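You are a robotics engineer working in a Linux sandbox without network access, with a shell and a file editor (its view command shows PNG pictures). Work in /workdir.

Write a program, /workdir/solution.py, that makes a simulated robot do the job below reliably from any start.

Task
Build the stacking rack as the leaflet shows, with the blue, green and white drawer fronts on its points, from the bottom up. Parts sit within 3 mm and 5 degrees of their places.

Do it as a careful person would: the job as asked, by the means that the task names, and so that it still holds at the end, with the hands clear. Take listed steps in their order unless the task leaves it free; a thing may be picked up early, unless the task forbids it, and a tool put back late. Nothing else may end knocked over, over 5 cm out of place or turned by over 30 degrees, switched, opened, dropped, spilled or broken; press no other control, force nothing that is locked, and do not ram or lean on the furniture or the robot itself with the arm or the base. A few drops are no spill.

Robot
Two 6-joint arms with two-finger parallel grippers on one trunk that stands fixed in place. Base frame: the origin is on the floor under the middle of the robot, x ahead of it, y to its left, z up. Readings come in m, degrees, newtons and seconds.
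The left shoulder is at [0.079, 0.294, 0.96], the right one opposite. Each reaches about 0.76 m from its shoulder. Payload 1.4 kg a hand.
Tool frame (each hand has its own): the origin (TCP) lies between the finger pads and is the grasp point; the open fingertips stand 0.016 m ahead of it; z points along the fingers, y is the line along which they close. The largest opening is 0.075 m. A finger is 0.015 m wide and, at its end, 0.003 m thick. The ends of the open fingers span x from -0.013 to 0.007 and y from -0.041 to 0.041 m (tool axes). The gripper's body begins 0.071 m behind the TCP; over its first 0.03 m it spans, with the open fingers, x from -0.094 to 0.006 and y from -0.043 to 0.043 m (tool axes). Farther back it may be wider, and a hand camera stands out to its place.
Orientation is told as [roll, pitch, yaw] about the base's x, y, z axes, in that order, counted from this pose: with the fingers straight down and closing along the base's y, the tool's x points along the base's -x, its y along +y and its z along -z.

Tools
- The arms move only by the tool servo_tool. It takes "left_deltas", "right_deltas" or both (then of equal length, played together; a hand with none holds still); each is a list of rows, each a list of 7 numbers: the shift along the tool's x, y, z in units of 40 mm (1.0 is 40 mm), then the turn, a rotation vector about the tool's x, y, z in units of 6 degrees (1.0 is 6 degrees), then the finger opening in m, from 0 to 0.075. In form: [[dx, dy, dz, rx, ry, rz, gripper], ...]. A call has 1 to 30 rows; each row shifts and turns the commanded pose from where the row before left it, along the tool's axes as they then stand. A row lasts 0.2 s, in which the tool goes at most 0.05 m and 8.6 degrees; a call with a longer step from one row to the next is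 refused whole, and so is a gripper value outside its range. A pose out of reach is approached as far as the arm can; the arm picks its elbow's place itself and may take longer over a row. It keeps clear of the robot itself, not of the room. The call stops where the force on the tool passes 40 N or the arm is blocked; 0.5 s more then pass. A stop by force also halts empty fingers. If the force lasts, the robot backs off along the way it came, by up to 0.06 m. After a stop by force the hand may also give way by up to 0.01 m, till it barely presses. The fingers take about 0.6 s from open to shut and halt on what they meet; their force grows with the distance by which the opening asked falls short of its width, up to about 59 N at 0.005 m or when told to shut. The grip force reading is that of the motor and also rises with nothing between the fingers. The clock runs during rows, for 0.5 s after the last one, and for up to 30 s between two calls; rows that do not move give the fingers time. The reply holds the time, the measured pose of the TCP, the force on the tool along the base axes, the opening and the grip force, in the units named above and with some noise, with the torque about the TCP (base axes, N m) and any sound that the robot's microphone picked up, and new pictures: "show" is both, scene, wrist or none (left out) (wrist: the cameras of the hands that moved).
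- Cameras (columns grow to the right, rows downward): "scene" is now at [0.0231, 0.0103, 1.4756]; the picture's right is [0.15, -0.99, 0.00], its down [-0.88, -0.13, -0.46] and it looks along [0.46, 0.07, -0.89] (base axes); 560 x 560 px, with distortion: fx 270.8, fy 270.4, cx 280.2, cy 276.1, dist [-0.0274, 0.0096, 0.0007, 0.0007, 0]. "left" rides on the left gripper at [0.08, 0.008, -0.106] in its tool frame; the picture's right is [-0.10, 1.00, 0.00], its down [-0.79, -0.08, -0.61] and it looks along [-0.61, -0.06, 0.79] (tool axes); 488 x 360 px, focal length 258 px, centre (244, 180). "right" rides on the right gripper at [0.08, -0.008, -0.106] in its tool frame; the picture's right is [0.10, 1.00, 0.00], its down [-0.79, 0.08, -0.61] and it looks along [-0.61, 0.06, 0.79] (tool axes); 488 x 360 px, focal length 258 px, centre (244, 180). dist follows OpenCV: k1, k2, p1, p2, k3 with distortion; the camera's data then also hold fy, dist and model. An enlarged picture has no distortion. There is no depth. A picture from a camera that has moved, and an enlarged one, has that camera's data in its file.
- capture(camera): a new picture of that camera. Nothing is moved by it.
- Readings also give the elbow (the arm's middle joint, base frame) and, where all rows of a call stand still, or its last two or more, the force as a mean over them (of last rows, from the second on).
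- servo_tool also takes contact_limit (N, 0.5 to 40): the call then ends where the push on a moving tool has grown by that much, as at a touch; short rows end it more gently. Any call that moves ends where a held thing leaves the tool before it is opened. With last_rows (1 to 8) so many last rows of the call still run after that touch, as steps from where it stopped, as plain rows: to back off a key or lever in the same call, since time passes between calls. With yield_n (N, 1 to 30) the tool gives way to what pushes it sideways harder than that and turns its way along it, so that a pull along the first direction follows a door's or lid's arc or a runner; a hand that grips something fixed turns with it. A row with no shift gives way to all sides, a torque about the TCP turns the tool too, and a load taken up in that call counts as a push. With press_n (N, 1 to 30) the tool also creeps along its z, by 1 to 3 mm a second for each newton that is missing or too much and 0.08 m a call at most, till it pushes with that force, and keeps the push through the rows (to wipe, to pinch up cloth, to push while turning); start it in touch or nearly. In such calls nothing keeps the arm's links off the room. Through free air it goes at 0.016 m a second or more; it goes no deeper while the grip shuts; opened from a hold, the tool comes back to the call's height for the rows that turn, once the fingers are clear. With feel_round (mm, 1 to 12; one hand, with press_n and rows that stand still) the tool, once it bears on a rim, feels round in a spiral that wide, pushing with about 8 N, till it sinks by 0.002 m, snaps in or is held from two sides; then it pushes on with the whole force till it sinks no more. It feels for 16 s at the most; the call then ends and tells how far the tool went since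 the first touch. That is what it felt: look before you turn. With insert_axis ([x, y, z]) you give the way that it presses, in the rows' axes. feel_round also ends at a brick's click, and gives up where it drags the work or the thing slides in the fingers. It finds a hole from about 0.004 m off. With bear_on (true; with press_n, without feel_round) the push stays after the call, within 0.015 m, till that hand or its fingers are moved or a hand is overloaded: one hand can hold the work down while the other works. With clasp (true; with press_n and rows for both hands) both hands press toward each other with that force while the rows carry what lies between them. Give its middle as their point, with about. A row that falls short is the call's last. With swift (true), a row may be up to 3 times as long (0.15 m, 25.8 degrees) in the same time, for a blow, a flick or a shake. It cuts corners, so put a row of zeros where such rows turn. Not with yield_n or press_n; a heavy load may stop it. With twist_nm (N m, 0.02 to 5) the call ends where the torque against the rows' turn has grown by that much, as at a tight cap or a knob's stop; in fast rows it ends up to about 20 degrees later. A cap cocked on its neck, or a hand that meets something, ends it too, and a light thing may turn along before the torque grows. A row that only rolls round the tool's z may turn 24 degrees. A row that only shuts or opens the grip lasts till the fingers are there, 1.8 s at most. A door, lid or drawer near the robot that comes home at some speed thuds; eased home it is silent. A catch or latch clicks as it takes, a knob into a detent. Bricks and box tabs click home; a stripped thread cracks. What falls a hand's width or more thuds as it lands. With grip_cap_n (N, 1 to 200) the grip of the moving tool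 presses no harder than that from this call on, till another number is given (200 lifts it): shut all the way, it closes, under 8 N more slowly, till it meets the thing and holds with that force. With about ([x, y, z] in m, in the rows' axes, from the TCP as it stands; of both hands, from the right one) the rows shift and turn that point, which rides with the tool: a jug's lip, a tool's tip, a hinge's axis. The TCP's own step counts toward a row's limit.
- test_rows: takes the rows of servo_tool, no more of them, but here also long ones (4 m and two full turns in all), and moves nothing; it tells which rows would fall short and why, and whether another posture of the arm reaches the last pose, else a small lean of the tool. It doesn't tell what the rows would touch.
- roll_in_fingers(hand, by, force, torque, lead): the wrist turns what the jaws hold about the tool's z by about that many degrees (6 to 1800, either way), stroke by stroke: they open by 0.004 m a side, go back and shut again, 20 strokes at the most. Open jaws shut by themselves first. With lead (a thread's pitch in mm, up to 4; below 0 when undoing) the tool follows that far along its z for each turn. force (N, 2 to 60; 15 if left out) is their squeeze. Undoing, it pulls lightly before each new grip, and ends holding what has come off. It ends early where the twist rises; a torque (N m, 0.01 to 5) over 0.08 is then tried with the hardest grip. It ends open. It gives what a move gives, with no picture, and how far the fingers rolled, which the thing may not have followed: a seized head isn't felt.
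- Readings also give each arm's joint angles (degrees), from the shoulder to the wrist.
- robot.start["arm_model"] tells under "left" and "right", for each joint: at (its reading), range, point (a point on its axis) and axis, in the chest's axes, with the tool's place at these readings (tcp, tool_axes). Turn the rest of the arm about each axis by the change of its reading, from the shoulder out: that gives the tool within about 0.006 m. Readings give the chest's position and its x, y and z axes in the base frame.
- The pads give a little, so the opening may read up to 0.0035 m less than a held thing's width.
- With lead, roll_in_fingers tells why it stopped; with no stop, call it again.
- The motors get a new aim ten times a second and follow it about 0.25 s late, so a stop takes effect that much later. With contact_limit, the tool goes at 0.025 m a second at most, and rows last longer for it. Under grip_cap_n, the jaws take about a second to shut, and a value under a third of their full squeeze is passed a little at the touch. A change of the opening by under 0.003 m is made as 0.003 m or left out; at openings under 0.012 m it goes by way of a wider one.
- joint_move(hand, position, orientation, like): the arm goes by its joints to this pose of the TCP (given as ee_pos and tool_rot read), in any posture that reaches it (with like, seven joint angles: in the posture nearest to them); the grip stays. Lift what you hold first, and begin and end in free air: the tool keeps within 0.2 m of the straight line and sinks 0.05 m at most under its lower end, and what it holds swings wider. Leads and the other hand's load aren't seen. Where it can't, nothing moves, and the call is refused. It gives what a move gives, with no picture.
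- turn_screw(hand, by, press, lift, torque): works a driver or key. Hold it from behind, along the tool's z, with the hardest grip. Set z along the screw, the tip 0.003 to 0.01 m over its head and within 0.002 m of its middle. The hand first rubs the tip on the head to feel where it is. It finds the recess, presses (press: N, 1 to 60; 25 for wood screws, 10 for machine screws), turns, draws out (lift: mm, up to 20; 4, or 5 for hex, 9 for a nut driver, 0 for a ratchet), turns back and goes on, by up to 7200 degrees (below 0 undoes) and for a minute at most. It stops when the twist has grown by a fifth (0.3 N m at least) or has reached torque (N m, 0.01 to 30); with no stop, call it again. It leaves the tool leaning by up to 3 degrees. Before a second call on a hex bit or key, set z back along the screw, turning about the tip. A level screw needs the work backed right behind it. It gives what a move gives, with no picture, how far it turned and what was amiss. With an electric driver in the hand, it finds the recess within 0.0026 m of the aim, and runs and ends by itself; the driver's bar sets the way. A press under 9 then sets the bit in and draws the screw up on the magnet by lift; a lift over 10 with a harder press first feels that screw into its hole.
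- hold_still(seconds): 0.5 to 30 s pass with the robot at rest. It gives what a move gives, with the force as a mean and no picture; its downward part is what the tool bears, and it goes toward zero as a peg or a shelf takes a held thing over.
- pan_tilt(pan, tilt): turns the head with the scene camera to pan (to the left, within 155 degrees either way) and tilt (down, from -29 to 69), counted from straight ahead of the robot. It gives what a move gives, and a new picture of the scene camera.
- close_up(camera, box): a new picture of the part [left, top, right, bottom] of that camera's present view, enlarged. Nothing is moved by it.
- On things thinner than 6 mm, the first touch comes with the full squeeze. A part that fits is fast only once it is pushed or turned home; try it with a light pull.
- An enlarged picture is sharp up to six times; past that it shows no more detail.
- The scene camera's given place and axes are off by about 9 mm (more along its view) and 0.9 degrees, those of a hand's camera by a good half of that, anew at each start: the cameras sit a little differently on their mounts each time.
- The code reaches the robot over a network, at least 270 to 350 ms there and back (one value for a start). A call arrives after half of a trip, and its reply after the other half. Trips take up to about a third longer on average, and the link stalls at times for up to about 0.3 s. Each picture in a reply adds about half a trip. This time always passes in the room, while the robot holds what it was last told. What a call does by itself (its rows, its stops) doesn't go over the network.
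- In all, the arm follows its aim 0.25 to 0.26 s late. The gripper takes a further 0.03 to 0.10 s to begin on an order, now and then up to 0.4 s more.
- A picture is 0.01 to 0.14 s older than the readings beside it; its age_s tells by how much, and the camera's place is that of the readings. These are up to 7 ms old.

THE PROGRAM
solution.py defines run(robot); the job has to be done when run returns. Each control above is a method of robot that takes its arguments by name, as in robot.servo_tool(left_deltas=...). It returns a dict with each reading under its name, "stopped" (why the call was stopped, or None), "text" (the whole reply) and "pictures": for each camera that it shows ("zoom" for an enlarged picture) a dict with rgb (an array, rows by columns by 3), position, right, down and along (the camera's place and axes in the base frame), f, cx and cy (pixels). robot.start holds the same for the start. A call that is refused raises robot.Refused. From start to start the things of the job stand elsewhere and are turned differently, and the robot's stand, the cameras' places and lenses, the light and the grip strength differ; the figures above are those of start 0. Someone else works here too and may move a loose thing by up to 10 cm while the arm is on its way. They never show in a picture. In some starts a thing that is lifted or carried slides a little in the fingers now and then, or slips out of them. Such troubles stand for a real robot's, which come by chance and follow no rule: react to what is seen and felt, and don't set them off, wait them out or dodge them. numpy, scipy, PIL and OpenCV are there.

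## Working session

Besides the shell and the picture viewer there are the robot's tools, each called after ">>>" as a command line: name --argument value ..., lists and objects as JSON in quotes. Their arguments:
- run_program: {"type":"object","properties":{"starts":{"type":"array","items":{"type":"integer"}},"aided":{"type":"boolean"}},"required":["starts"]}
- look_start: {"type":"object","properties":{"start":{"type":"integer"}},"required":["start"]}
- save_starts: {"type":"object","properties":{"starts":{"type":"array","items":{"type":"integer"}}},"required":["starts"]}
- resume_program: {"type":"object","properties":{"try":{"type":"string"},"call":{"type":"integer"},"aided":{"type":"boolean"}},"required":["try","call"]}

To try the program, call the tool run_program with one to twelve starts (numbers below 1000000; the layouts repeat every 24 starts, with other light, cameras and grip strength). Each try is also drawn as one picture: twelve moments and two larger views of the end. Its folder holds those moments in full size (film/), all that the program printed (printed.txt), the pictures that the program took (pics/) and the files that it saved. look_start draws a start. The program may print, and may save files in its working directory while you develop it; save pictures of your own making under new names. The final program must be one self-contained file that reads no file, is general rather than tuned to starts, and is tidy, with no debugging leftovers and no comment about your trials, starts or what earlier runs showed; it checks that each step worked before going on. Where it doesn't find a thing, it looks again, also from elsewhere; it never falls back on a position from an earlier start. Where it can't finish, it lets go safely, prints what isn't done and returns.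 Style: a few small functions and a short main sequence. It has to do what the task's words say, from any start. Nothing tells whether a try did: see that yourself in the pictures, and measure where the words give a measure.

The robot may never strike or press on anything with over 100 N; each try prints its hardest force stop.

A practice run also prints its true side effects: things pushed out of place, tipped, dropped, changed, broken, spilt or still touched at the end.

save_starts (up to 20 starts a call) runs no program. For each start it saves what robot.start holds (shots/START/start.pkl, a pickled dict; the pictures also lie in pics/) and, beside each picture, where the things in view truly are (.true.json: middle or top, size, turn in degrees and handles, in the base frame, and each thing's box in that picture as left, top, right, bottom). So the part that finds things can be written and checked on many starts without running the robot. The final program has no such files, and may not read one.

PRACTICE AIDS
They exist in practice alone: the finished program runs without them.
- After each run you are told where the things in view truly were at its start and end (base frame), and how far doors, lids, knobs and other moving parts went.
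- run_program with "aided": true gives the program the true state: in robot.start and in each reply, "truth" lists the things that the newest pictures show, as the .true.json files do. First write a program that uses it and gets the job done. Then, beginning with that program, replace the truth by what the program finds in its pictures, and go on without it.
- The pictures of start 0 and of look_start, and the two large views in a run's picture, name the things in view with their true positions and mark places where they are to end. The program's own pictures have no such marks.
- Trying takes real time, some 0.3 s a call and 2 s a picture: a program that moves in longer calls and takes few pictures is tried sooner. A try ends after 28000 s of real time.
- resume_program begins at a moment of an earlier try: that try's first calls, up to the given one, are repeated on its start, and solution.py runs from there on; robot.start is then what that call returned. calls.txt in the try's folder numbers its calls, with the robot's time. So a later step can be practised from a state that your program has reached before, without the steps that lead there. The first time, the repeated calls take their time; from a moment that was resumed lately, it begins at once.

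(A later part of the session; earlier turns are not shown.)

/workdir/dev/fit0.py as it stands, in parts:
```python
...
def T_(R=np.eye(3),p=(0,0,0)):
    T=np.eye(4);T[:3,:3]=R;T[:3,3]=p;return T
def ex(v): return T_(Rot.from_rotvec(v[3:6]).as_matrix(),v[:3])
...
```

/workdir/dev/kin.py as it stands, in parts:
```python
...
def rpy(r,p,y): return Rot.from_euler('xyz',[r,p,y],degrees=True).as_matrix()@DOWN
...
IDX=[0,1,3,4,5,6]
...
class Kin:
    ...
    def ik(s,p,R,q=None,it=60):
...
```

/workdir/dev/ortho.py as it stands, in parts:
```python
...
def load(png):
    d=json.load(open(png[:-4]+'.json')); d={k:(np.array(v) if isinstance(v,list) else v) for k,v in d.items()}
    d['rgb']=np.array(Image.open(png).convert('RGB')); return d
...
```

View /workdir/v/a.png

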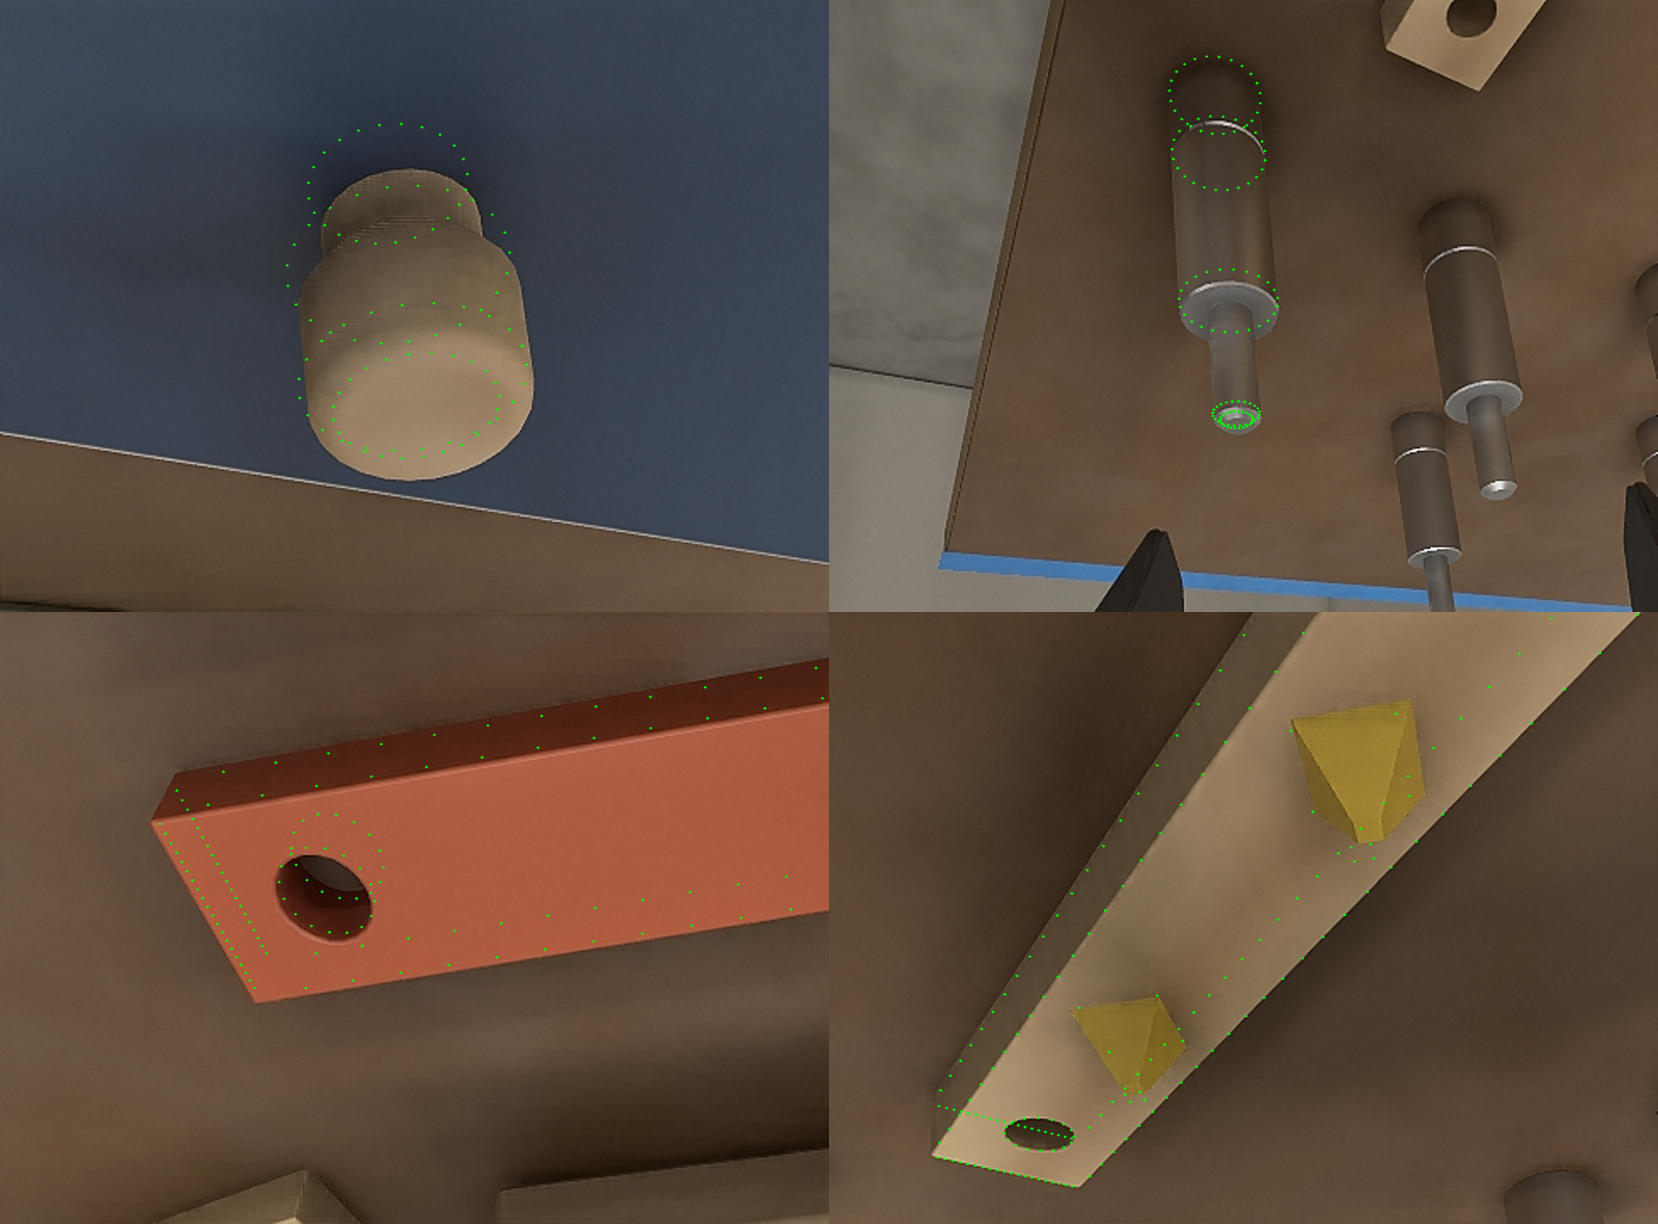

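```bash
cd /workdir/dev; df -h /workdir | tail -1; du -sh ../runs; cat > fric.py <<'EOF'
from fit0 import *
from kin import *
import pickle
np.set_printoptions(precision=2,suppress=True,linewidth=170)
for run,s in(('007_start2',2),('007_start7',7),('005_start0',0)):
    K=Kin(pickle.load(open(f'../shots/{s}/start.pkl','rb')),'left')
    L=[json.loads(l) for l in open(f'../runs/{run}/log.jsonl')];cmd=None;E=[];D=[];qp=None
    for l in L:
        a=l['args']
        if l['name']=='joint_move' and a['hand']=='left': cmd=T_(rpy(*a['orientation']),a['position'])
        elif l['name']=='servo_tool':
            for w in a['left_deltas']: cmd=cmd@ex(np.r_[np.array(w[:3])*0.04,np.radians(w[3:6])*6])
        else: continue
        r=l['r'];q0=np.radians(r['left_joint angles'])[IDX]
        q=K.ik(np.array(r['left_ee_pos']),rpy(*r['left_tool_rot']),q0)[0];qc=K.ik(cmd[:3,3],cmd[:3,:3],q0)[0]
        if qp is not None:
            E.append(np.degrees(qc-q));D.append(np.degrees(q-qp))
            if s==0 and 12<=l['n']<=48: print(l['tag'],'moved',D[-1],'lag',E[-1])
        qp=q
    E=np.array(E);D=np.array(D)
    if s: 
      for j in range(6): print(run,j,'lag after +',E[D[:,j]>1.5,j].mean().round(2),E[D[:,j]>1.5,j].std().round(2),'after -',E[D[:,j]<-1.5,j].mean().round(2),E[D[:,j]<-1.5,j].std().round(2))
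EOF
python3 fric.py
```

```text
/dev/vda        252G  1.5G   80G   2% /
137M	../runs
007_start2 0 lag after + 0.15 0.14 after - 0.01 0.17
007_start2 1 lag after + 0.65 0.32 after - -0.06 0.26
007_start2 2 lag after + -0.23 0.4 after - -0.75 0.52
007_start2 3 lag after + 0.51 0.35 after - 0.25 0.31
007_start2 4 lag after + 0.21 0.17 after - -0.02 0.2
007_start2 5 lag after + 0.4 0.21 after - 0.01 0.24
007_start7 0 lag after + 0.15 0.18 after - -0.02 0.15
007_start7 1 lag after + 0.62 0.27 after - -0.11 0.23
007_start7 2 lag after + -0.25 0.27 after - -0.7 0.37
007_start7 3 lag after + 0.57 0.3 after - 0.27 0.26
007_start7 4 lag after + 0.18 0.14 after - -0.05 0.21
007_start7 5 lag after + 0.3 0.21 after - 0.01 0.16
down moved [  0.01   2.38  10.03 -12.21   0.     0.01] lag [-0.19  0.68 -0.41  0.03  0.15 -0.29]
step0+1 moved [-0.    0.38 -0.13 -0.05 -0.   -0.  ] lag [-0.19  0.51 -0.61  0.21  0.15 -0.29]
step0+1 moved [ 0.01  0.26 -0.53  0.17  0.    0.01] lag [-0.21  0.46 -0.43  0.16  0.14 -0.3 ]
step0+1 moved [-0.01  0.18 -0.33  0.15 -0.   -0.01] lag [-0.19  0.5  -0.44  0.14  0.15 -0.29]
step0+1 moved [-0.01  0.46 -0.57  0.21 -0.   -0.01] lag [-0.18  0.25 -0.21  0.06  0.15 -0.27]
step0-1 moved [-0.03 -0.    0.    0.   -0.   -0.03] lag [-0.15  0.04  0.13 -0.07  0.16 -0.25]
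step0-1 moved [0. 0. 0. 0. 0. 0.] lag [-0.15 -0.18  0.47 -0.19  0.16 -0.25]
step0-1 moved [ 0.   -0.06  0.75 -0.19 -0.    0.  ] lag [-0.15 -0.33  0.07 -0.14  0.16 -0.25]
step0-1 moved [-0.03 -0.17  0.2  -0.03 -0.   -0.03] lag [-0.12 -0.37  0.2  -0.23  0.16 -0.22]
step0-1 moved [-0.03 -0.21  0.35 -0.15 -0.   -0.03] lag [-0.1  -0.38  0.19 -0.21  0.17 -0.19]
step0-1 moved [ 0.   -0.02  0.03 -0.01  0.    0.  ] lag [-0.1  -0.57  0.49 -0.32  0.17 -0.19]
step0+1 moved [0. 0. 0. 0. 0. 0.] lag [-0.1  -0.36  0.15 -0.2   0.17 -0.19]
step0+1 moved [ 0.03  0.04 -0.08  0.05 -0.01 -0.07] lag [-0.13 -0.18 -0.1  -0.12  0.18 -0.13]
step1+1 moved [-0.13 -0.01 -0.01  0.02 -0.   -0.03] lag [-0.14 -0.17 -0.09 -0.14  0.16 -0.23]
step1+1 moved [-0.08  0.02 -0.03  0.01  0.09 -0.08] lag [-0.19 -0.19 -0.06 -0.15  0.05 -0.29]
step1+1 moved [-0.07 -0.05  0.05 -0.01 -0.01 -0.07] lag [-0.26 -0.14 -0.11 -0.14  0.04 -0.35]
step1+1 moved [-0.12  0.02 -0.04  0.01 -0.02 -0.12] lag [-0.27 -0.16 -0.08 -0.16  0.04 -0.37]
step1-1 moved [ 0.05  0.02 -0.11  0.08 -0.01 -0.05] lag [-0.18 -0.19  0.03 -0.24  0.07 -0.18]
step1-1 moved [ 0.06 -0.    0.   -0.    0.01  0.05] lag [-0.1  -0.19  0.03 -0.24  0.08 -0.1 ]
step1-1 moved [ 0.12 -0.03  0.1  -0.17  0.02  0.12] lag [-0.08 -0.15 -0.07 -0.08  0.09 -0.08]
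step1-1 moved [ 0.04  0.01 -0.05  0.03  0.01  0.04] lag [ 0.01 -0.17 -0.03 -0.11  0.1   0.01]
step1-1 moved [ 0.15  0.01  0.03 -0.04  0.03  0.15] lag [-0.   -0.18 -0.05 -0.07  0.1  -0.  ]
step1-1 moved [0. 0. 0. 0. 0. 0.] lag [ 0.14 -0.18 -0.05 -0.07  0.12  0.13]
step1+1 moved [ 0.01  0.   -0.   -0.    0.    0.01] lag [-0.02 -0.18 -0.05 -0.07  0.1  -0.01]
step1+1 moved [-0.1   0.01 -0.05  0.03 -0.   -0.  ] lag [-0.05 -0.19 -0.01 -0.1   0.07 -0.15]
step2+1 moved [ 0.02 -0.03 -0.05  0.08 -0.01 -0.08] lag [-0.07 -0.24 -0.08  0.02  0.09 -0.07]
step2+1 moved [ 0.07 -0.03  0.02  0.01  0.01  0.07] lag [-0.14 -0.28 -0.23  0.21  0.08 -0.14]
step2+1 moved [-0.09 -0.07 -0.13  0.2   0.    0.01] lag [-0.05 -0.28 -0.23  0.21  0.07 -0.15]
step2+1 moved [-0.    0.03 -0.19  0.26 -0.   -0.  ] lag [-0.05 -0.37 -0.18  0.15  0.07 -0.15]
step2-1 moved [ 0.02  0.   -0.    0.   -0.01 -0.08] lag [-0.07 -0.3  -0.05 -0.05  0.09 -0.07]
step2-1 moved [ 0.01 -0.01  0.01 -0.1   0.    0.01] lag [-0.08 -0.23  0.07 -0.14  0.09 -0.08]
step2-1 moved [ 0.01  0.02 -0.01 -0.11  0.    0.01] lag [-0.1  -0.18  0.22 -0.23  0.08 -0.1 ]
step2-1 moved [-0.23 -0.09  0.22 -0.23 -0.   -0.03] lag [ 0.13 -0.02  0.13 -0.21  0.09 -0.07]
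step2-1 moved [ 0.17  0.1  -0.09 -0.11  0.01  0.07] lag [-0.04 -0.05  0.34 -0.29  0.08 -0.14]
step2-1 moved [ 0.01  0.02  0.06 -0.18  0.    0.01] lag [-0.05 -0.    0.41 -0.31  0.07 -0.15]
step2+1 moved [-0.   -0.08  0.15 -0.07 -0.   -0.  ] lag [-0.05  0.01  0.14 -0.04  0.07 -0.15]
step2+1 moved [-0.03  0.03 -0.04  0.12 -0.01 -0.03] lag [-0.03 -0.09  0.05  0.04  0.08 -0.12]
```

```bash
cd /workdir; ls; ls dev runs v | head -100; cat dev/base_exp.py; cat dev/kin.py
```

```text
dev
pics
runs
shots
solution.py
start0
v
dev:
base_exp.py
cal1.py
cal2.py
cal3.py
cal4.py
fit0.py
fric.py
kin.py
meas.py
meas2.py
mont.py
ortho.py

runs:
002_start1
003_start0
004_start0
005_start0
006_start24
006_start25
006_start26
006_start27
006_start28
006_start29
006_start30
006_start31
006_start32
006_start33
006_start34
006_start35
007_start2
007_start7
008_start2

v:
a.png
b.png
import numpy as np, json, time
from scipy.spatial.transform import Rotation as Rot
DOWN=np.diag([-1.,1,-1])
def rpy(r,p,y): return Rot.from_euler('xyz',[r,p,y],degrees=True).as_matrix()@DOWN
def to_rpy(R): return Rot.from_matrix(R@DOWN).as_euler('xyz',degrees=True)
class Bot:
    def __init__(s,robot):
        s.robot=robot; s.last=robot.start; s.n=0; s.cmd={}
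        s.f=open('log.jsonl','w')
        for h in('left','right'): s.cmd[h]=s.pose(h)
    def call(s,name,tag=None,**k):
        t=time.time()
        r=getattr(s.robot,name)(**k); s.n+=1
        if 'left_ee_pos' in r: s.last=r
        s.f.write(json.dumps(dict(n=s.n,name=name,tag=tag,args=k,dt=time.time()-t,r={a:b for a,b in r.items() if a not in('pictures','arm_model')}),default=lambda x:x.tolist())+'\n'); s.f.flush()
        return r
    def pose(s,h): return np.array(s.last[h+'_ee_pos']),rpy(*s.last[h+'_tool_rot'])
    def jm(s,h,p,o):
        r=s.call('joint_move',hand=h,position=list(p),orientation=list(o)); s.cmd[h]=(np.array(p,float),rpy(*o)); return r
    def go(s,h,p,R=None,g=0.075,step=0.03,still=1,tag=None,**k):
        p0,R0=s.cmd[h]; R=R0 if R is None else R; p=np.array(p,float)
        rv=Rot.from_matrix(R0.T@R).as_rotvec()
        n=int(max(1,np.ceil(np.linalg.norm(p-p0)/step),np.ceil(np.degrees(np.linalg.norm(rv))/7)))
        rows=[];Rc=R0
        for i in range(n):
            rows.append([*(Rc.T@(p-p0)/n/0.04),*(np.degrees(rv)/n/6),g]); Rc=Rc@Rot.from_rotvec(rv/n).as_matrix()
        rows+=[[0,0,0,0,0,0,g]]*still
        while rows:
            r=s.call('servo_tool',tag=tag,**{h+'_deltas':[[float(x) for x in w] for w in rows[:30]]},**k); rows=rows[30:]
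        s.cmd[h]=(p,R); pm,Rm=s.pose(h)
        print(s.n,tag,'cmd',p.round(4),'err mm',((pm-p)*1000).round(1),'deg',np.degrees(Rot.from_matrix(Rm@R.T).as_rotvec()).round(1),'F',r[h+'_force'],'w',r[h+'_grip_width'],r['stopped'])
        return r
import numpy as np, pickle
from scipy.spatial.transform import Rotation as Rot
DOWN=np.diag([-1.,1,-1])
def rpy(r,p,y): return Rot.from_euler('xyz',[r,p,y],degrees=True).as_matrix()@DOWN
def to_rpy(R): return Rot.from_matrix(R@DOWN).as_euler('xyz',degrees=True)
IDX=[0,1,3,4,5,6]
def rod(a,t):
    K=np.array([[0,-a[2],a[1]],[a[2],0,-a[0]],[-a[1],a[0],0]])
    return np.eye(3)+np.sin(t)*K+(1-np.cos(t))*K@K
class Kin:
    def __init__(s,start,h):
        m=start['arm_model'][h]; c=np.array(start['chest position'])
        s.at=np.radians(m['at'])[IDX]; s.rng=np.radians(m['range'])[IDX]
        s.pt=np.array(m['point'])[IDX]+c; s.ax=np.array(m['axis'])[IDX]; s.ax/=np.linalg.norm(s.ax,axis=1)[:,None]
        s.tcp=np.array(m['tcp'])+c; s.R=Rot.from_matrix(np.array(m['tool_axes']).T).as_matrix()
    def fk(s,q,full=False):
        R=np.eye(3);t=np.zeros(3);P=[];A=[]
        for i in range(6):
            P.append(R@s.pt[i]+t);A.append(R@s.ax[i])
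            Ri=rod(s.ax[i],q[i]-s.at[i]); t=R@(s.pt[i]-Ri@s.pt[i])+t; R=R@Ri
        p=R@s.tcp+t
        if full: return p,R@s.R,np.array(P),np.array(A)
        return p,R@s.R
    def ik(s,p,R,q=None,it=60):
        q=s.at.copy() if q is None else q.copy()
        for _ in range(it):
            pp,RR,P,A=s.fk(q,True)
            e=np.r_[p-pp,0.2*Rot.from_matrix(R@RR.T).as_rotvec()]
            if np.abs(e).max()<1e-5: break
            J=np.r_[np.cross(A,pp-P).T,0.2*A.T]
            d=J.T@np.linalg.solve(J@J.T+1e-5*np.eye(6),e)
            d*=min(1,0.4/np.abs(d).max())
            q=np.clip(q+d,s.rng[:,0],s.rng[:,1])
        return q,np.linalg.norm(e)
if __name__=='__main__':
    st=pickle.load(open('../shots/0/start.pkl','rb'))
    k=Kin(st,'left')
    print(np.degrees(k.ik(np.array([0.12,0.62,1.05]),rpy(0,0,70))[0]))
    for pitch in (0,-15,-30):
      print('pitch',pitch)
      for z in (0.75,0.8,0.85,0.9,0.95,1.0,1.05,1.1):
        ok=[r for r in np.arange(0.05,0.8,0.01) if k.ik(np.array([0.06+r,0.3,z]),rpy(0,pitch,0))[1]<1e-4]
        print(z,(round(min(ok),2),round(max(ok),2)) if ok else None)
```

View /workdir/start0/pics/000_scene.png

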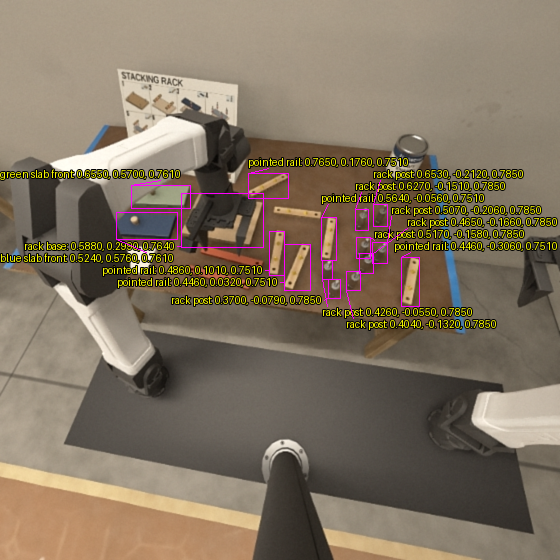

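```bash
cd /workdir; cat dev/fit0.py; cat dev/cal4.py; cat dev/ortho.py; cat dev/mont.py; ls runs/006_start24 runs/006_start24/pics runs/008_start2/pics pics; cat solution.py | tail -40
```

```text
import numpy as np, cv2, json, glob
from scipy.spatial.transform import Rotation as Rot
from scipy.optimize import least_squares
from scipy.ndimage import map_coordinates, gaussian_filter1d
from ortho import load
def T_(R=np.eye(3),p=(0,0,0)):
    T=np.eye(4);T[:3,:3]=R;T[:3,3]=p;return T
def ex(v): return T_(Rot.from_rotvec(v[3:6]).as_matrix(),v[:3])
def lg(T): return np.r_[T[:3,3],Rot.from_matrix(T[:3,:3]).as_rotvec()]
def ap(T,X): return X@T[:3,:3].T+T[:3,3]
inv=np.linalg.inv
def camT(p): return T_(Rot.from_matrix(np.stack([p['right'],p['down'],p['along']],1)).as_matrix(),p['position'])
def pr(p,Xc): return Xc[...,:2]/Xc[...,2:]*p['f']+[p['cx']-.5,p['cy']-.5]
def seg(a,b,n):
    a,b=np.array(a,float),np.array(b,float);t=(np.arange(n)+1)/(n+1)
    return a+t[:,None]*(b-a),np.tile((b-a)/np.linalg.norm(b-a),(n,1))
def circ(c,r,n=16):
    a=np.arange(n)*2*np.pi/n
    return np.array(c)+r*np.c_[np.cos(a),np.sin(a),0*a],np.c_[-np.sin(a),np.cos(a),0*a]
def rect(L,W,z,n=30,m=20):
    c=[(L/2,W/2,z),(-L/2,W/2,z),(-L/2,-W/2,z),(L/2,-W/2,z)]
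    return [seg(c[i],c[(i+1)%4],(n,m)[i%2]) for i in range(4)]
def cat(l): return np.concatenate([a for a,b in l]),np.concatenate([b for a,b in l])
def feat(rgb):
    l=rgb.astype(np.float32)/100; y=l.mean(2)
    return np.dstack([y,1.5*(l[...,0]-l[...,2]),2*(l[...,1]-y)])
def edges(p,uv,nrm,R,sig=None):
    F=p.setdefault('F',feat(p['rgb'])) if 'F' not in p else p['F']
    t=np.arange(-R-3,R+3.01,0.5); tan=nrm[:,::-1]*[1,-1]; P=0
    for k in(-1.5,0,1.5):
        Q=(uv[:,None]+t[None,:,None]*nrm[:,None]+k*tan[:,None]).astype(np.float32)
        P=P+cv2.remap(F,Q[...,0],Q[...,1],cv2.INTER_LINEAR,borderMode=cv2.BORDER_REPLICATE)/3
    G=np.linalg.norm(gaussian_filter1d(P,1.5,axis=1,order=1),axis=2)*2
    pk=(G[:,1:-1]>G[:,:-2])&(G[:,1:-1]>=G[:,2:])&(np.abs(t[1:-1])<=R)
    sc=np.where(pk,G[:,1:-1],0)*np.exp(-0.5*(t[1:-1]/(sig or R))**2)
    i=sc.argmax(1)+1;k=np.arange(len(i));a,b,c=G[k,i-1],G[k,i],G[k,i+1]
    return t[i]+0.25*(a-c)/np.minimum(a-2*b+c,-1e-9),np.where(sc.max(1)>0,b,0)
def darkmask(p):
    g=cv2.GaussianBlur(p['rgb'],(0,0),1.5).astype(int)
    m=((g.max(2)<85)&(g.max(2)-g.min(2)<14)).astype(np.uint8)
    m=cv2.morphologyEx(m,cv2.MORPH_OPEN,np.ones((3,3)))
    n,l=cv2.connectedComponents(m); keep=np.unique(l[-3:]); m=np.isin(l,keep[keep>0]).astype(np.uint8)
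    return cv2.dilate(m,np.ones((13,13)))
def match(p,Tco,P,Tn,R,mask=None):
    uv=pr(p,ap(Tco,P));d=pr(p,ap(Tco,P+1e-4*Tn))-uv;d/=np.linalg.norm(d,axis=1)[:,None];n=d[:,::-1]*[1,-1]
    h,w=p['rgb'].shape[:2]; ok=(uv>3).all(1)&(uv<[w-4,h-4]).all(1)&(ap(Tco,P)[:,2]>0.03)
    if mask is not None:
        iu=np.clip(uv,0,[w-1,h-1]).astype(int); ok&=mask[iu[:,1],iu[:,0]]==0
    o,s=edges(p,np.where(ok[:,None],uv,5),n,R); ok&=s>0.02
    return ok,uv+o[:,None]*n,n
def draw(p,Tco,P,ok=None,s=2):
    im=cv2.resize(p['rgb'],None,fx=s,fy=s,interpolation=cv2.INTER_CUBIC)
    for k,u in enumerate(pr(p,ap(Tco,P))):
        if np.abs(u).max()<3000: cv2.circle(im,tuple(int(x) for x in ((u+.5)*s-.5)*16),16,(0,255,0) if ok is None or ok[k] else (255,0,0),-1,cv2.LINE_AA,4)
    return im
def fit(p,Tco,model,Rs=(30,20,12,6,3,2,2),mask=None,prior=(0.02,0.06)):
    P,Tn=model; v=np.zeros(6); w=np.repeat(1/np.array(prior),3)
    for R in Rs:
        ok,e,n=match(p,ex(v)@Tco,P,Tn,R,mask)
        f=lambda v:np.r_[((pr(p,ap(ex(v)@Tco,P[ok]))-e[ok])*n[ok]).sum(1),v*w*max(R/6,0.3)]
        s=least_squares(f,v,loss='cauchy',f_scale=max(R/6,0.3)); v=s.x
    return ex(v)@Tco,ok,s.fun[:-6]
from fit0 import *
from kin import *
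import sys,pickle
np.set_printoptions(precision=2,suppress=True,linewidth=170)
MASS=[0,1.2,1.0,0.45,0.4,0.7]
def grav(K,q):
    p,R,P,A=K.fk(q,True); C=[P[0],(P[1]+P[2])/2,(P[2]+P[3])/2,P[4],P[5],P[5]+R[:,2]*0.02]
    return np.array([sum(np.cross(C[j]-P[i],[0,0,-9.81*MASS[j]])@A[i] for j in range(i,6)) for i in range(6)])
for s in (2,7):
    d=pickle.load(open(f'../runs/007_start{s}/cal.pkl','rb')); st=pickle.load(open(f'../shots/{s}/start.pkl','rb')); K=Kin(st,'left')
    tr,rd,L=d['true'],d['read'],d['L']
    allL=[json.loads(l) for l in open(f'../runs/007_start{s}/log.jsonl')]
    tool=[T_(rpy(*l['r']['left_tool_rot']),l['r']['left_ee_pos']) for l in L]
    X=[inv(t)@c for t,c in zip(tool,rd)];X0=ex(np.mean([lg(x) for x in X],0))
    for src in ('tool','cam','joints'):
        tl=tool if src=='tool' else [c@inv(X0) for c in rd]
        Q=np.array([K.ik(t[:3,3],t[:3,:3],np.radians(l['r']['left_joint angles'])[IDX])[0] for l,t in zip(L,tl)])
        if src=='joints': Q=np.array([np.radians(l['r']['left_joint angles'])[IDX] for l in L])
        G=np.array([grav(K,q) for q in Q])
        # play state
        st_=np.zeros(6);prev=None;S={}
        for l in allL:
            if 'left_joint angles' not in l['r']: continue
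            q=np.array(l['r']['left_joint angles'])[IDX]
            if prev is not None: st_=np.clip(st_+(q-prev)/0.3,-1,1)
            prev=q;S[l['n']]=st_.copy()
        S=np.array([S[l['n']] for l in L])
        for name,feats in (('off',[]),('off+grav',[G]),('off+grav+play',[G,S]),('+sign',[G,S,np.tanh(G/0.1)]),('+lin',[G,S,np.tanh(G/0.1),Q-Q.mean(0)])):
            def f(x):
                dq=x[12:18]+sum(x[18+6*k:24+6*k]*F for k,F in enumerate(feats))+0*Q
                W=ex(np.r_[x[6:9],0,0,x[11]]);out=[]
                for q,t in zip(Q+dq,tr):
                    p,R=K.fk(q);out.append(lg(inv(W@T_(R,p))@t@inv(X0@ex(x[:6])))*[1e3,1e3,1e3,200,200,200])
                return np.r_[np.ravel(out),x*np.r_[[50]*3,[20]*3,[300]*3,[30]*3,[5]*(len(x)-12)]]
            r=least_squares(f,np.zeros(18+6*len(feats)));e=r.fun[:6*len(Q)].reshape(-1,6)
            print(s,src,name,'rms mm',e.std(0)[:3],'deg',e.std(0)[3:]*57.3/200)
            if src=='cam' and name in('off+grav+play','+lin'): print('   mount',r.x[:3]*1e3,np.degrees(r.x[3:6]),'W',r.x[6:9]*1e3,np.degrees(r.x[11]),'\n',np.degrees(r.x[12:]).reshape(-1,6))
    print(G.mean(0),G.std(0))
import numpy as np, cv2, json, glob
from PIL import Image
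def load(png):
    d=json.load(open(png[:-4]+'.json')); d={k:(np.array(v) if isinstance(v,list) else v) for k,v in d.items()}
    d['rgb']=np.array(Image.open(png).convert('RGB')); return d
def proj(p,X):
    D=X-p['position']; z=D@p['along']; x=D@p['right']/z; y=D@p['down']/z
    if 'dist' in p:
        k1,k2,p1,p2,k3=p['dist']; r=x*x+y*y; s=1+k1*r+k2*r*r
        x,y=x*s+2*p1*x*y+p2*(r+2*x*x),y*s+p1*(r+2*y*y)+2*p2*x*y
    return np.stack([p['f']*x+p['cx'],p.get('fy',p['f'])*y+p['cy']],-1)
def ortho(pics,res=0.0022,z=0.745):
    xs=np.arange(1.05,0.15,-res); ys=np.arange(0.95,-0.6,-res)
    X=np.stack([*np.meshgrid(xs,ys,indexing='ij'),np.full((len(xs),len(ys)),z)],-1)
    out=np.zeros(X.shape,np.uint8)
    for p in pics:
        uv=proj(p,X).astype(np.float32); h,w=p['rgb'].shape[:2]
        ok=(uv[...,0]>0)&(uv[...,0]<w-1)&(uv[...,1]>0)&(uv[...,1]<h-1)
        out[ok]=cv2.remap(p['rgb'],uv[...,0],uv[...,1],cv2.INTER_LINEAR)[ok]
    for sy in(0.3,-0.3):
        for r in (0.45,0.6,0.72):
            cv2.circle(out,(int((0.95-sy)/res),int((1.05-0.06)/res)),int(r/res),(0,255,255) if sy>0 else (255,0,255),1)
    return out
if __name__=='__main__':
    from mont import mont
    ims=[]
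    for s in range(24,36):
        P=f'../runs/006_start{s}/pics/'
        ims.append(ortho([load(P+n+'.png') for n in('005_scene','008_zoom','004_zoom','006_zoom')]))
    mont(ims[:6],'../v/a.png',2,1,list(range(6))); mont(ims[6:],'../v/b.png',2,1,list(range(6,12)))
import sys,numpy as np
from PIL import Image, ImageDraw
def mont(files,out,cols=2,scale=1.0,labels=None):
    ims=[Image.open(f).convert('RGB') if isinstance(f,str) else Image.fromarray(f) for f in files]
    ims=[i.resize((int(i.width*scale),int(i.height*scale)),Image.LANCZOS) for i in ims]
    w=max(i.width for i in ims);h=max(i.height for i in ims)
    M=Image.new('RGB',(w*cols,h*((len(ims)+cols-1)//cols)))
    for k,i in enumerate(ims):
        t=labels[k] if labels else (files[k].split('/')[-1] if isinstance(files[k],str) else '')
        ImageDraw.Draw(i).text((3,3),str(t),fill=(255,255,0))
        M.paste(i,(k%cols*w,k//cols*h))
    M.save(out)
if __name__=='__main__':
    mont(sys.argv[4:],sys.argv[1],int(sys.argv[2]),float(sys.argv[3]))
pics:

runs/006_start24:
calls.txt
film
film.png
log.jsonl
pics
printed.txt
solution.py

runs/006_start24/pics:
000_left.json
000_left.png
000_right.json
000_right.png
000_scene.json
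000_scene.png
003_scene.json
003_scene.png
004_zoom.json
004_zoom.png
005_scene.json
005_scene.png
006_zoom.json
006_zoom.png
007_scene.json
007_scene.png
008_zoom.json
008_zoom.png

runs/008_start2/pics:
000_left.json
000_left.png
000_right.json
000_right.png
000_scene.json
000_scene.png
004_left.json
004_left.png
006_zoom.json
006_zoom.png
008_left.json
008_left.png
009_zoom.json
009_zoom.png
013_left.json
013_left.png
014_zoom.json
014_zoom.png
017_left.json
017_left.png
018_zoom.json
018_zoom.png
022_left.json
022_left.png
023_zoom.json
023_zoom.png
026_left.json
026_left.png
027_zoom.json
027_zoom.png
032_right.json
032_right.png
033_zoom.json
033_zoom.png
036_right.json
036_right.png
037_zoom.json
037_zoom.png
039_right.json
039_right.png
040_zoom.json
040_zoom.png
043_right.json
043_right.png
044_zoom.json
044_zoom.png
047_right.json
047_right.png
048_zoom.json
048_zoom.png
050_right.json
050_right.png
051_zoom.json
051_zoom.png
054_right.json
054_right.png
055_zoom.json
055_zoom.png
057_right.json
057_right.png
058_zoom.json
058_zoom.png
        s.f.write(json.dumps(dict(n=s.n,name=name,tag=tag,args=k,dt=time.time()-t,r={a:b for a,b in r.items() if a not in('pictures','arm_model')}),default=lambda x:x.tolist())+'\n'); s.f.flush()
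        return r
    def pose(s,h): return np.array(s.last[h+'_ee_pos']),rpy(*s.last[h+'_tool_rot'])
    def jm(s,h,p,o):
        r=s.call('joint_move',hand=h,position=list(p),orientation=list(o)); s.cmd[h]=(np.array(p,float),rpy(*o)); return r
    def go(s,h,p,R=None,g=0.075,step=0.03,still=1,tag=None,**k):
        p0,R0=s.cmd[h]; R=R0 if R is None else R; p=np.array(p,float)
        rv=Rot.from_matrix(R0.T@R).as_rotvec()
        n=int(max(1,np.ceil(np.linalg.norm(p-p0)/step),np.ceil(np.degrees(np.linalg.norm(rv))/7)))
        rows=[];Rc=R0
        for i in range(n):
            rows.append([*(Rc.T@(p-p0)/n/0.04),*(np.degrees(rv)/n/6),g]); Rc=Rc@Rot.from_rotvec(rv/n).as_matrix()
        rows+=[[0,0,0,0,0,0,g]]*still
        while rows:
            r=s.call('servo_tool',tag=tag,**{h+'_deltas':[[float(x) for x in w] for w in rows[:30]]},**k); rows=rows[30:]
        s.cmd[h]=(p,R); pm,Rm=s.pose(h)
        print(s.n,tag,'cmd',p.round(4),'err mm',((pm-p)*1000).round(1),'deg',np.degrees(Rot.from_matrix(Rm@R.T).as_rotvec()).round(1),'F',r[h+'_force'],'w',r[h+'_grip_width'],r['stopped'])
        return r
def zoom(b,h,X,half):
    p=b.call('capture',camera=h)['pictures'][h]; D=np.array(X)-p['position']
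    u=p['f']*(D@p['right'])/(D@p['along'])+p['cx']; v=p['f']*(D@p['down'])/(D@p['along'])+p['cy']
    w=half*p['rgb'].shape[1]/p['rgb'].shape[0]
    b.call('close_up',camera=h,box=[float(x) for x in(max(u-w,0),max(v-half,0),u+w,v+half)])
def run(robot):
    b=Bot(robot)
    b.jm('right',[0.06,-0.62,1.0],[0,-10,-90])
    b.jm('left',[0.40,0.30,0.95],[0,-10,0])
    b.go('left',[0.40,0.26,0.84],rpy(0,-10,0),tag='tie'); zoom(b,'left',[0.36,0.24,0.75],120)
    b.go('left',[0.40,0.20,0.80],rpy(0,-15,0),tag='tie'); zoom(b,'left',[0.36,0.16,0.75],70)
    b.go('left',[0.40,0.4,0.90],rpy(0,-20,30))
    b.go('left',[0.46,0.545,0.84],rpy(0,-35,30),tag='knob'); zoom(b,'left',[0.473,0.554,0.77],45)
    b.go('left',[0.58,0.55,0.83],rpy(0,-45,25),tag='knob'); zoom(b,'left',[0.624,0.575,0.77],45)
    b.go('left',[0.40,0.2,0.92],rpy(0,-20,-30))
    b.go('left',[0.36,0.0,0.81],rpy(0,-35,-45),tag='rail'); zoom(b,'left',[0.337,-0.011,0.755],70)
    b.go('left',[0.30,-0.08,0.89],rpy(0,-35,-55),tag='post'); zoom(b,'left',[0.297,-0.127,0.785],90)
    b.go('left',[0.34,0.08,1.0],rpy(0,-20,-40))
    b.jm('right',[0.30,-0.16,1.05],[0,-45,50])
    for o in ([0,-20,-40],[0,0,-30],[0,-10,-120],[0,-10,45]):
      for g in (0.075,0.02):
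        b.go('left',[0.36,0.06,0.97],rpy(*o),g=g,still=4,tag='grip'); zoom(b,'right',[0.36,0.06,1.02],110)
```

```bash
cd /workdir; python3 - <<'E'
import pickle,json
st=pickle.load(open('shots/0/start.pkl','rb'))
for k,v in st.items():
    if k=='pictures':
        for c,p in v.items(): print(c,{a:(b if a!='rgb' else b.shape) for a,b in p.items()})
    else: print(k,repr(v)[:1500])
E
cat shots/0/pics/*scene*.true.json | head -c 1500; ls shots/0 shots/0/pics
```

```text
stopped None
text 'time: 0.0\nleft_ee_pos: [0.3451, 0.1946, 0.9621]\nleft_tool_rot: [0.1, -0.3, 0.0]\nleft_force: [0.1, 0.4, -0.1]\nleft_wrist_torque: [-0.03, 0.01, -0.05]\nleft_grip_width: 0.075\nleft_gripper_force: 0.1\nleft_joint angles: [17.8, 15.9, 0.0, 90.4, 73.4, 90.2, 17.9]\nleft_elbow: [0.148, 0.272, 1.2139]\nright_ee_pos: [0.2848, -0.4283, 1.011]\nright_tool_rot: [-0.7, -0.1, -0.2]\nright_force: [0.3, 0.4, -0.5]\nright_wrist_torque: [0.0, 0.0, 0.01]\nright_grip_width: 0.075\nright_gripper_force: 0.0\nright_joint angles: [-25.2, 5.6, 0.0, 91.7, 82.3, 90.6, -25.0]\nright_elbow: [0.1012, -0.319, 1.2231]\nchest position: [0.0, 0.0, 0.96]\nchest axes: [[1.0, -0.0002, 0.0], [0.0002, 1.0, 0.0], [0.0, 0.0, 1.0]]\nhead pan, tilt: [8.4, 62.3]'
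time 0.0
left_ee_pos [0.3451, 0.1946, 0.9621]
left_tool_rot [0.1, -0.3, 0.0]
left_force [0.1, 0.4, -0.1]
left_wrist_torque [-0.03, 0.01, -0.05]
left_grip_width 0.075
left_gripper_force 0.1
left_joint angles [17.8, 15.9, 0.0, 90.4, 73.4, 90.2, 17.9]
left_elbow [0.148, 0.272, 1.2139]
right_ee_pos [0.2848, -0.4283, 1.011]
right_tool_rot [-0.7, -0.1, -0.2]
right_force [0.3, 0.4, -0.5]
right_wrist_torque [0.0, 0.0, 0.01]
right_grip_width 0.075
right_gripper_force 0.0
right_joint angles [-25.2, 5.6, 0.0, 91.7, 82.3, 90.6, -25.0]
right_elbow [0.1012, -0.319, 1.2231]
chest position [0.0, 0.0, 0.96]
chest axes [[1.0, -0.0002, 0.0], [0.0002, 1.0, 0.0], [0.0, 0.0, 1.0]]
head pan, tilt [8.4, 62.3]
scene {'position': array([0.0231, 0.0103, 1.4756]), 'right': array([ 0.1465, -0.9892,  0.    ]), 'down': array([-0.8762, -0.1297, -0.4641]), 'along': array([ 0.4591,  0.068 , -0.8858]), 'f': 270.8, 'cx': 280.2, 'cy': 276.1, 'fy': 270.4, 'dist': array([-0.0274,  0.0096,  0.0007,  0.0007,  0.    ]), 'model': 'radial', 'age_s': 0.099, 'rgb': (560, 560, 3)}
right {'position': array([ 0.2056, -0.4346,  1.1179]), 'right': array([-0.0946,  0.9954, -0.0141]), 'down': array([0.7856, 0.0834, 0.6131]), 'along': array([ 0.6115,  0.047 , -0.7899]), 'f': 257.9, 'cx': 244.0, 'cy': 180.0, 'age_s': 0.086, 'rgb': (360, 488, 3)}
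left {'position': array([0.2647, 0.2017, 1.0682]), 'right': array([9.680e-02, 9.953e-01, 6.000e-04]), 'down': array([ 0.7833, -0.0765,  0.617 ]), 'along': array([ 0.6141, -0.0593, -0.787 ]), 'f': 257.9, 'cx': 244.0, 'cy': 180.0, 'age_s': 0.104, 'rgb': (360, 488, 3)}
arm_model {'left': {'at': [17.85, 15.92, 0.0, 90.41, 73.38, 90.18, 17.86], 'range': [[-148.0, 173.0], [-88.0, 118.0], [0.0, 0.0], [2.0, 175.0], [-88.0, 88.0], [2.0, 178.0], [-118.0, 118.0]], 'point': [[0.06, 0.3, -0.0409], [0.079, 0.2938, 0.0], [0.079, 0.2938, 0.0], [0.148, 0.2717, 0.2539], [0.3878, 0.1944, 0.2425], [0.4258, 0.1822, 0.1687], [0.3884, 0.1944, 0.1332]], 'axis': [[0.0, 0.0, -1.0], [0.3065, 0.9519, 0.0], [0.0, 0.0, 0.0], [0.3065, 0.9519, 0.0], [0.3065, 0.9519, 0.0], [0.9519, -0.3065, 0.005], [-0.0057, -0.0014, 1.0]], 'slides': [False, False, False, False, False, False, False], 'tcp': [0.3451, 0.1946, 0.002], 'tool_axes': [[-1.0, -0.0002, -0.0057], [-0.0002, 1.0, 0.0014], [0.0057, 0.0014, -1.0]]}, 'right': {'at': [-25.19, 5.55, 0.0, 91.68, 82.34, 90.59, -25.02], 'range': [[-148.0, 173.0], [-88.0, 118.0], [0.0, 0.0], [2.0, 175.0], [-88.0, 88.0], [2.0, 178.0], [-118.0, 118.0]], 'point': [[0.06, -0.3, -0.0409], [0.0781, -0.3085, 0.0], [0.0781, -0.3085, 0.0], [0.1012, -0.3194, 0.2628], [0.328, -0.426, 0.2914], [0.3642, -0.4431, 0.2177], [0.3286, -0.4267, 0.1821]], 'axis': [[0.0, 0.0, 1.0], [0.4257, 0.9049, 0.0], [0.0, 0.0, 0.0], [0.4257, 0.9049, 0.0], [0.4257, 0.9049, 0.0], [-0.9049, 0.4256, -0.0075], [0.0024, -0.0125, -0.9999]], 'slides': [False, False, False, False, False, False, False], 'tcp': [0.2849, -0.4282, 0.051], 'tool_axes': [[-1.0, 0.003, -0.0024], [0.0031, 0.9999, -0.0125], [0.0024, -0.0125, -0.9999]]}}
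{"time_s": 0.0, "things": [{"name": "rack base", "centre": [0.588, 0.299, 0.764], "size": [0.23, 0.176, 0.048], "yaw": -93.0, "tilt": 0, "foot_top_z": [0.74, 0.788], "box": [181, 193, 263, 247]}, {"name": "pointed rail", "centre": [0.446, 0.032, 0.751], "size": [0.026, 0.158, 0.022], "yaw": 77.0, "tilt": 0, "foot_top_z": [0.74, 0.762], "box": [284, 244, 310, 290]}, {"name": "pointed rail", "centre": [0.564, -0.056, 0.751], "size": [0.026, 0.158, 0.022], "yaw": -94.0, "tilt": 0, "foot_top_z": [0.74, 0.762], "box": [321, 217, 336, 260]}, {"name": "blue slab front", "centre": [0.524, 0.576, 0.761], "size": [0.24, 0.09, 0.042], "yaw": -86.0, "tilt": 0, "foot_top_z": [0.74, 0.782], "box": [116, 212, 177, 239]}, {"name": "rack post", "centre": [0.37, -0.079, 0.785], "size": [0.022, 0.022, 0.09], "yaw": -122.0, "tilt": 0, "foot_top_z": [0.74, 0.83], "box": [328, 279, 340, 298]}, {"name": "rack post", "centre": [0.426, -0.055, 0.785], "size": [0.022, 0.022, 0.09], "yaw": -61.0, "tilt": 0, "foot_top_z": [0.74, 0.83], "box": [322, 260, 332, 279]}, {"name": "rack post", "centre": [0.517, -0.158, 0.785], "size": [0.022, 0.022, 0.09], "yaw": -93.0, "tilt": 0, "foot_top_z": [0.74, 0.83], "box": [356, 237, 370, 258]}, {"name": "rack post", "centre": [0.627, -0.151, 0.785], "size": [0.022, 0.022, 0.09], "yaw": -101.0, "tilt": 0, "foot_top_z": [0.74, 0.83], "box": [355, 209, 368, 230]}, {"name": "pointed rail", "centre": [0.486, 0.101, 0.751], "size": [0.026, 0.158, 0.022], "yaw": -90.0, "tilshots/0:
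pics
start.pkl

shots/0/pics:
000_left.json
000_left.png
000_left.true.json
000_right.json
000_right.png
000_right.true.json
000_scene.json
000_scene.png
000_scene.true.json
```

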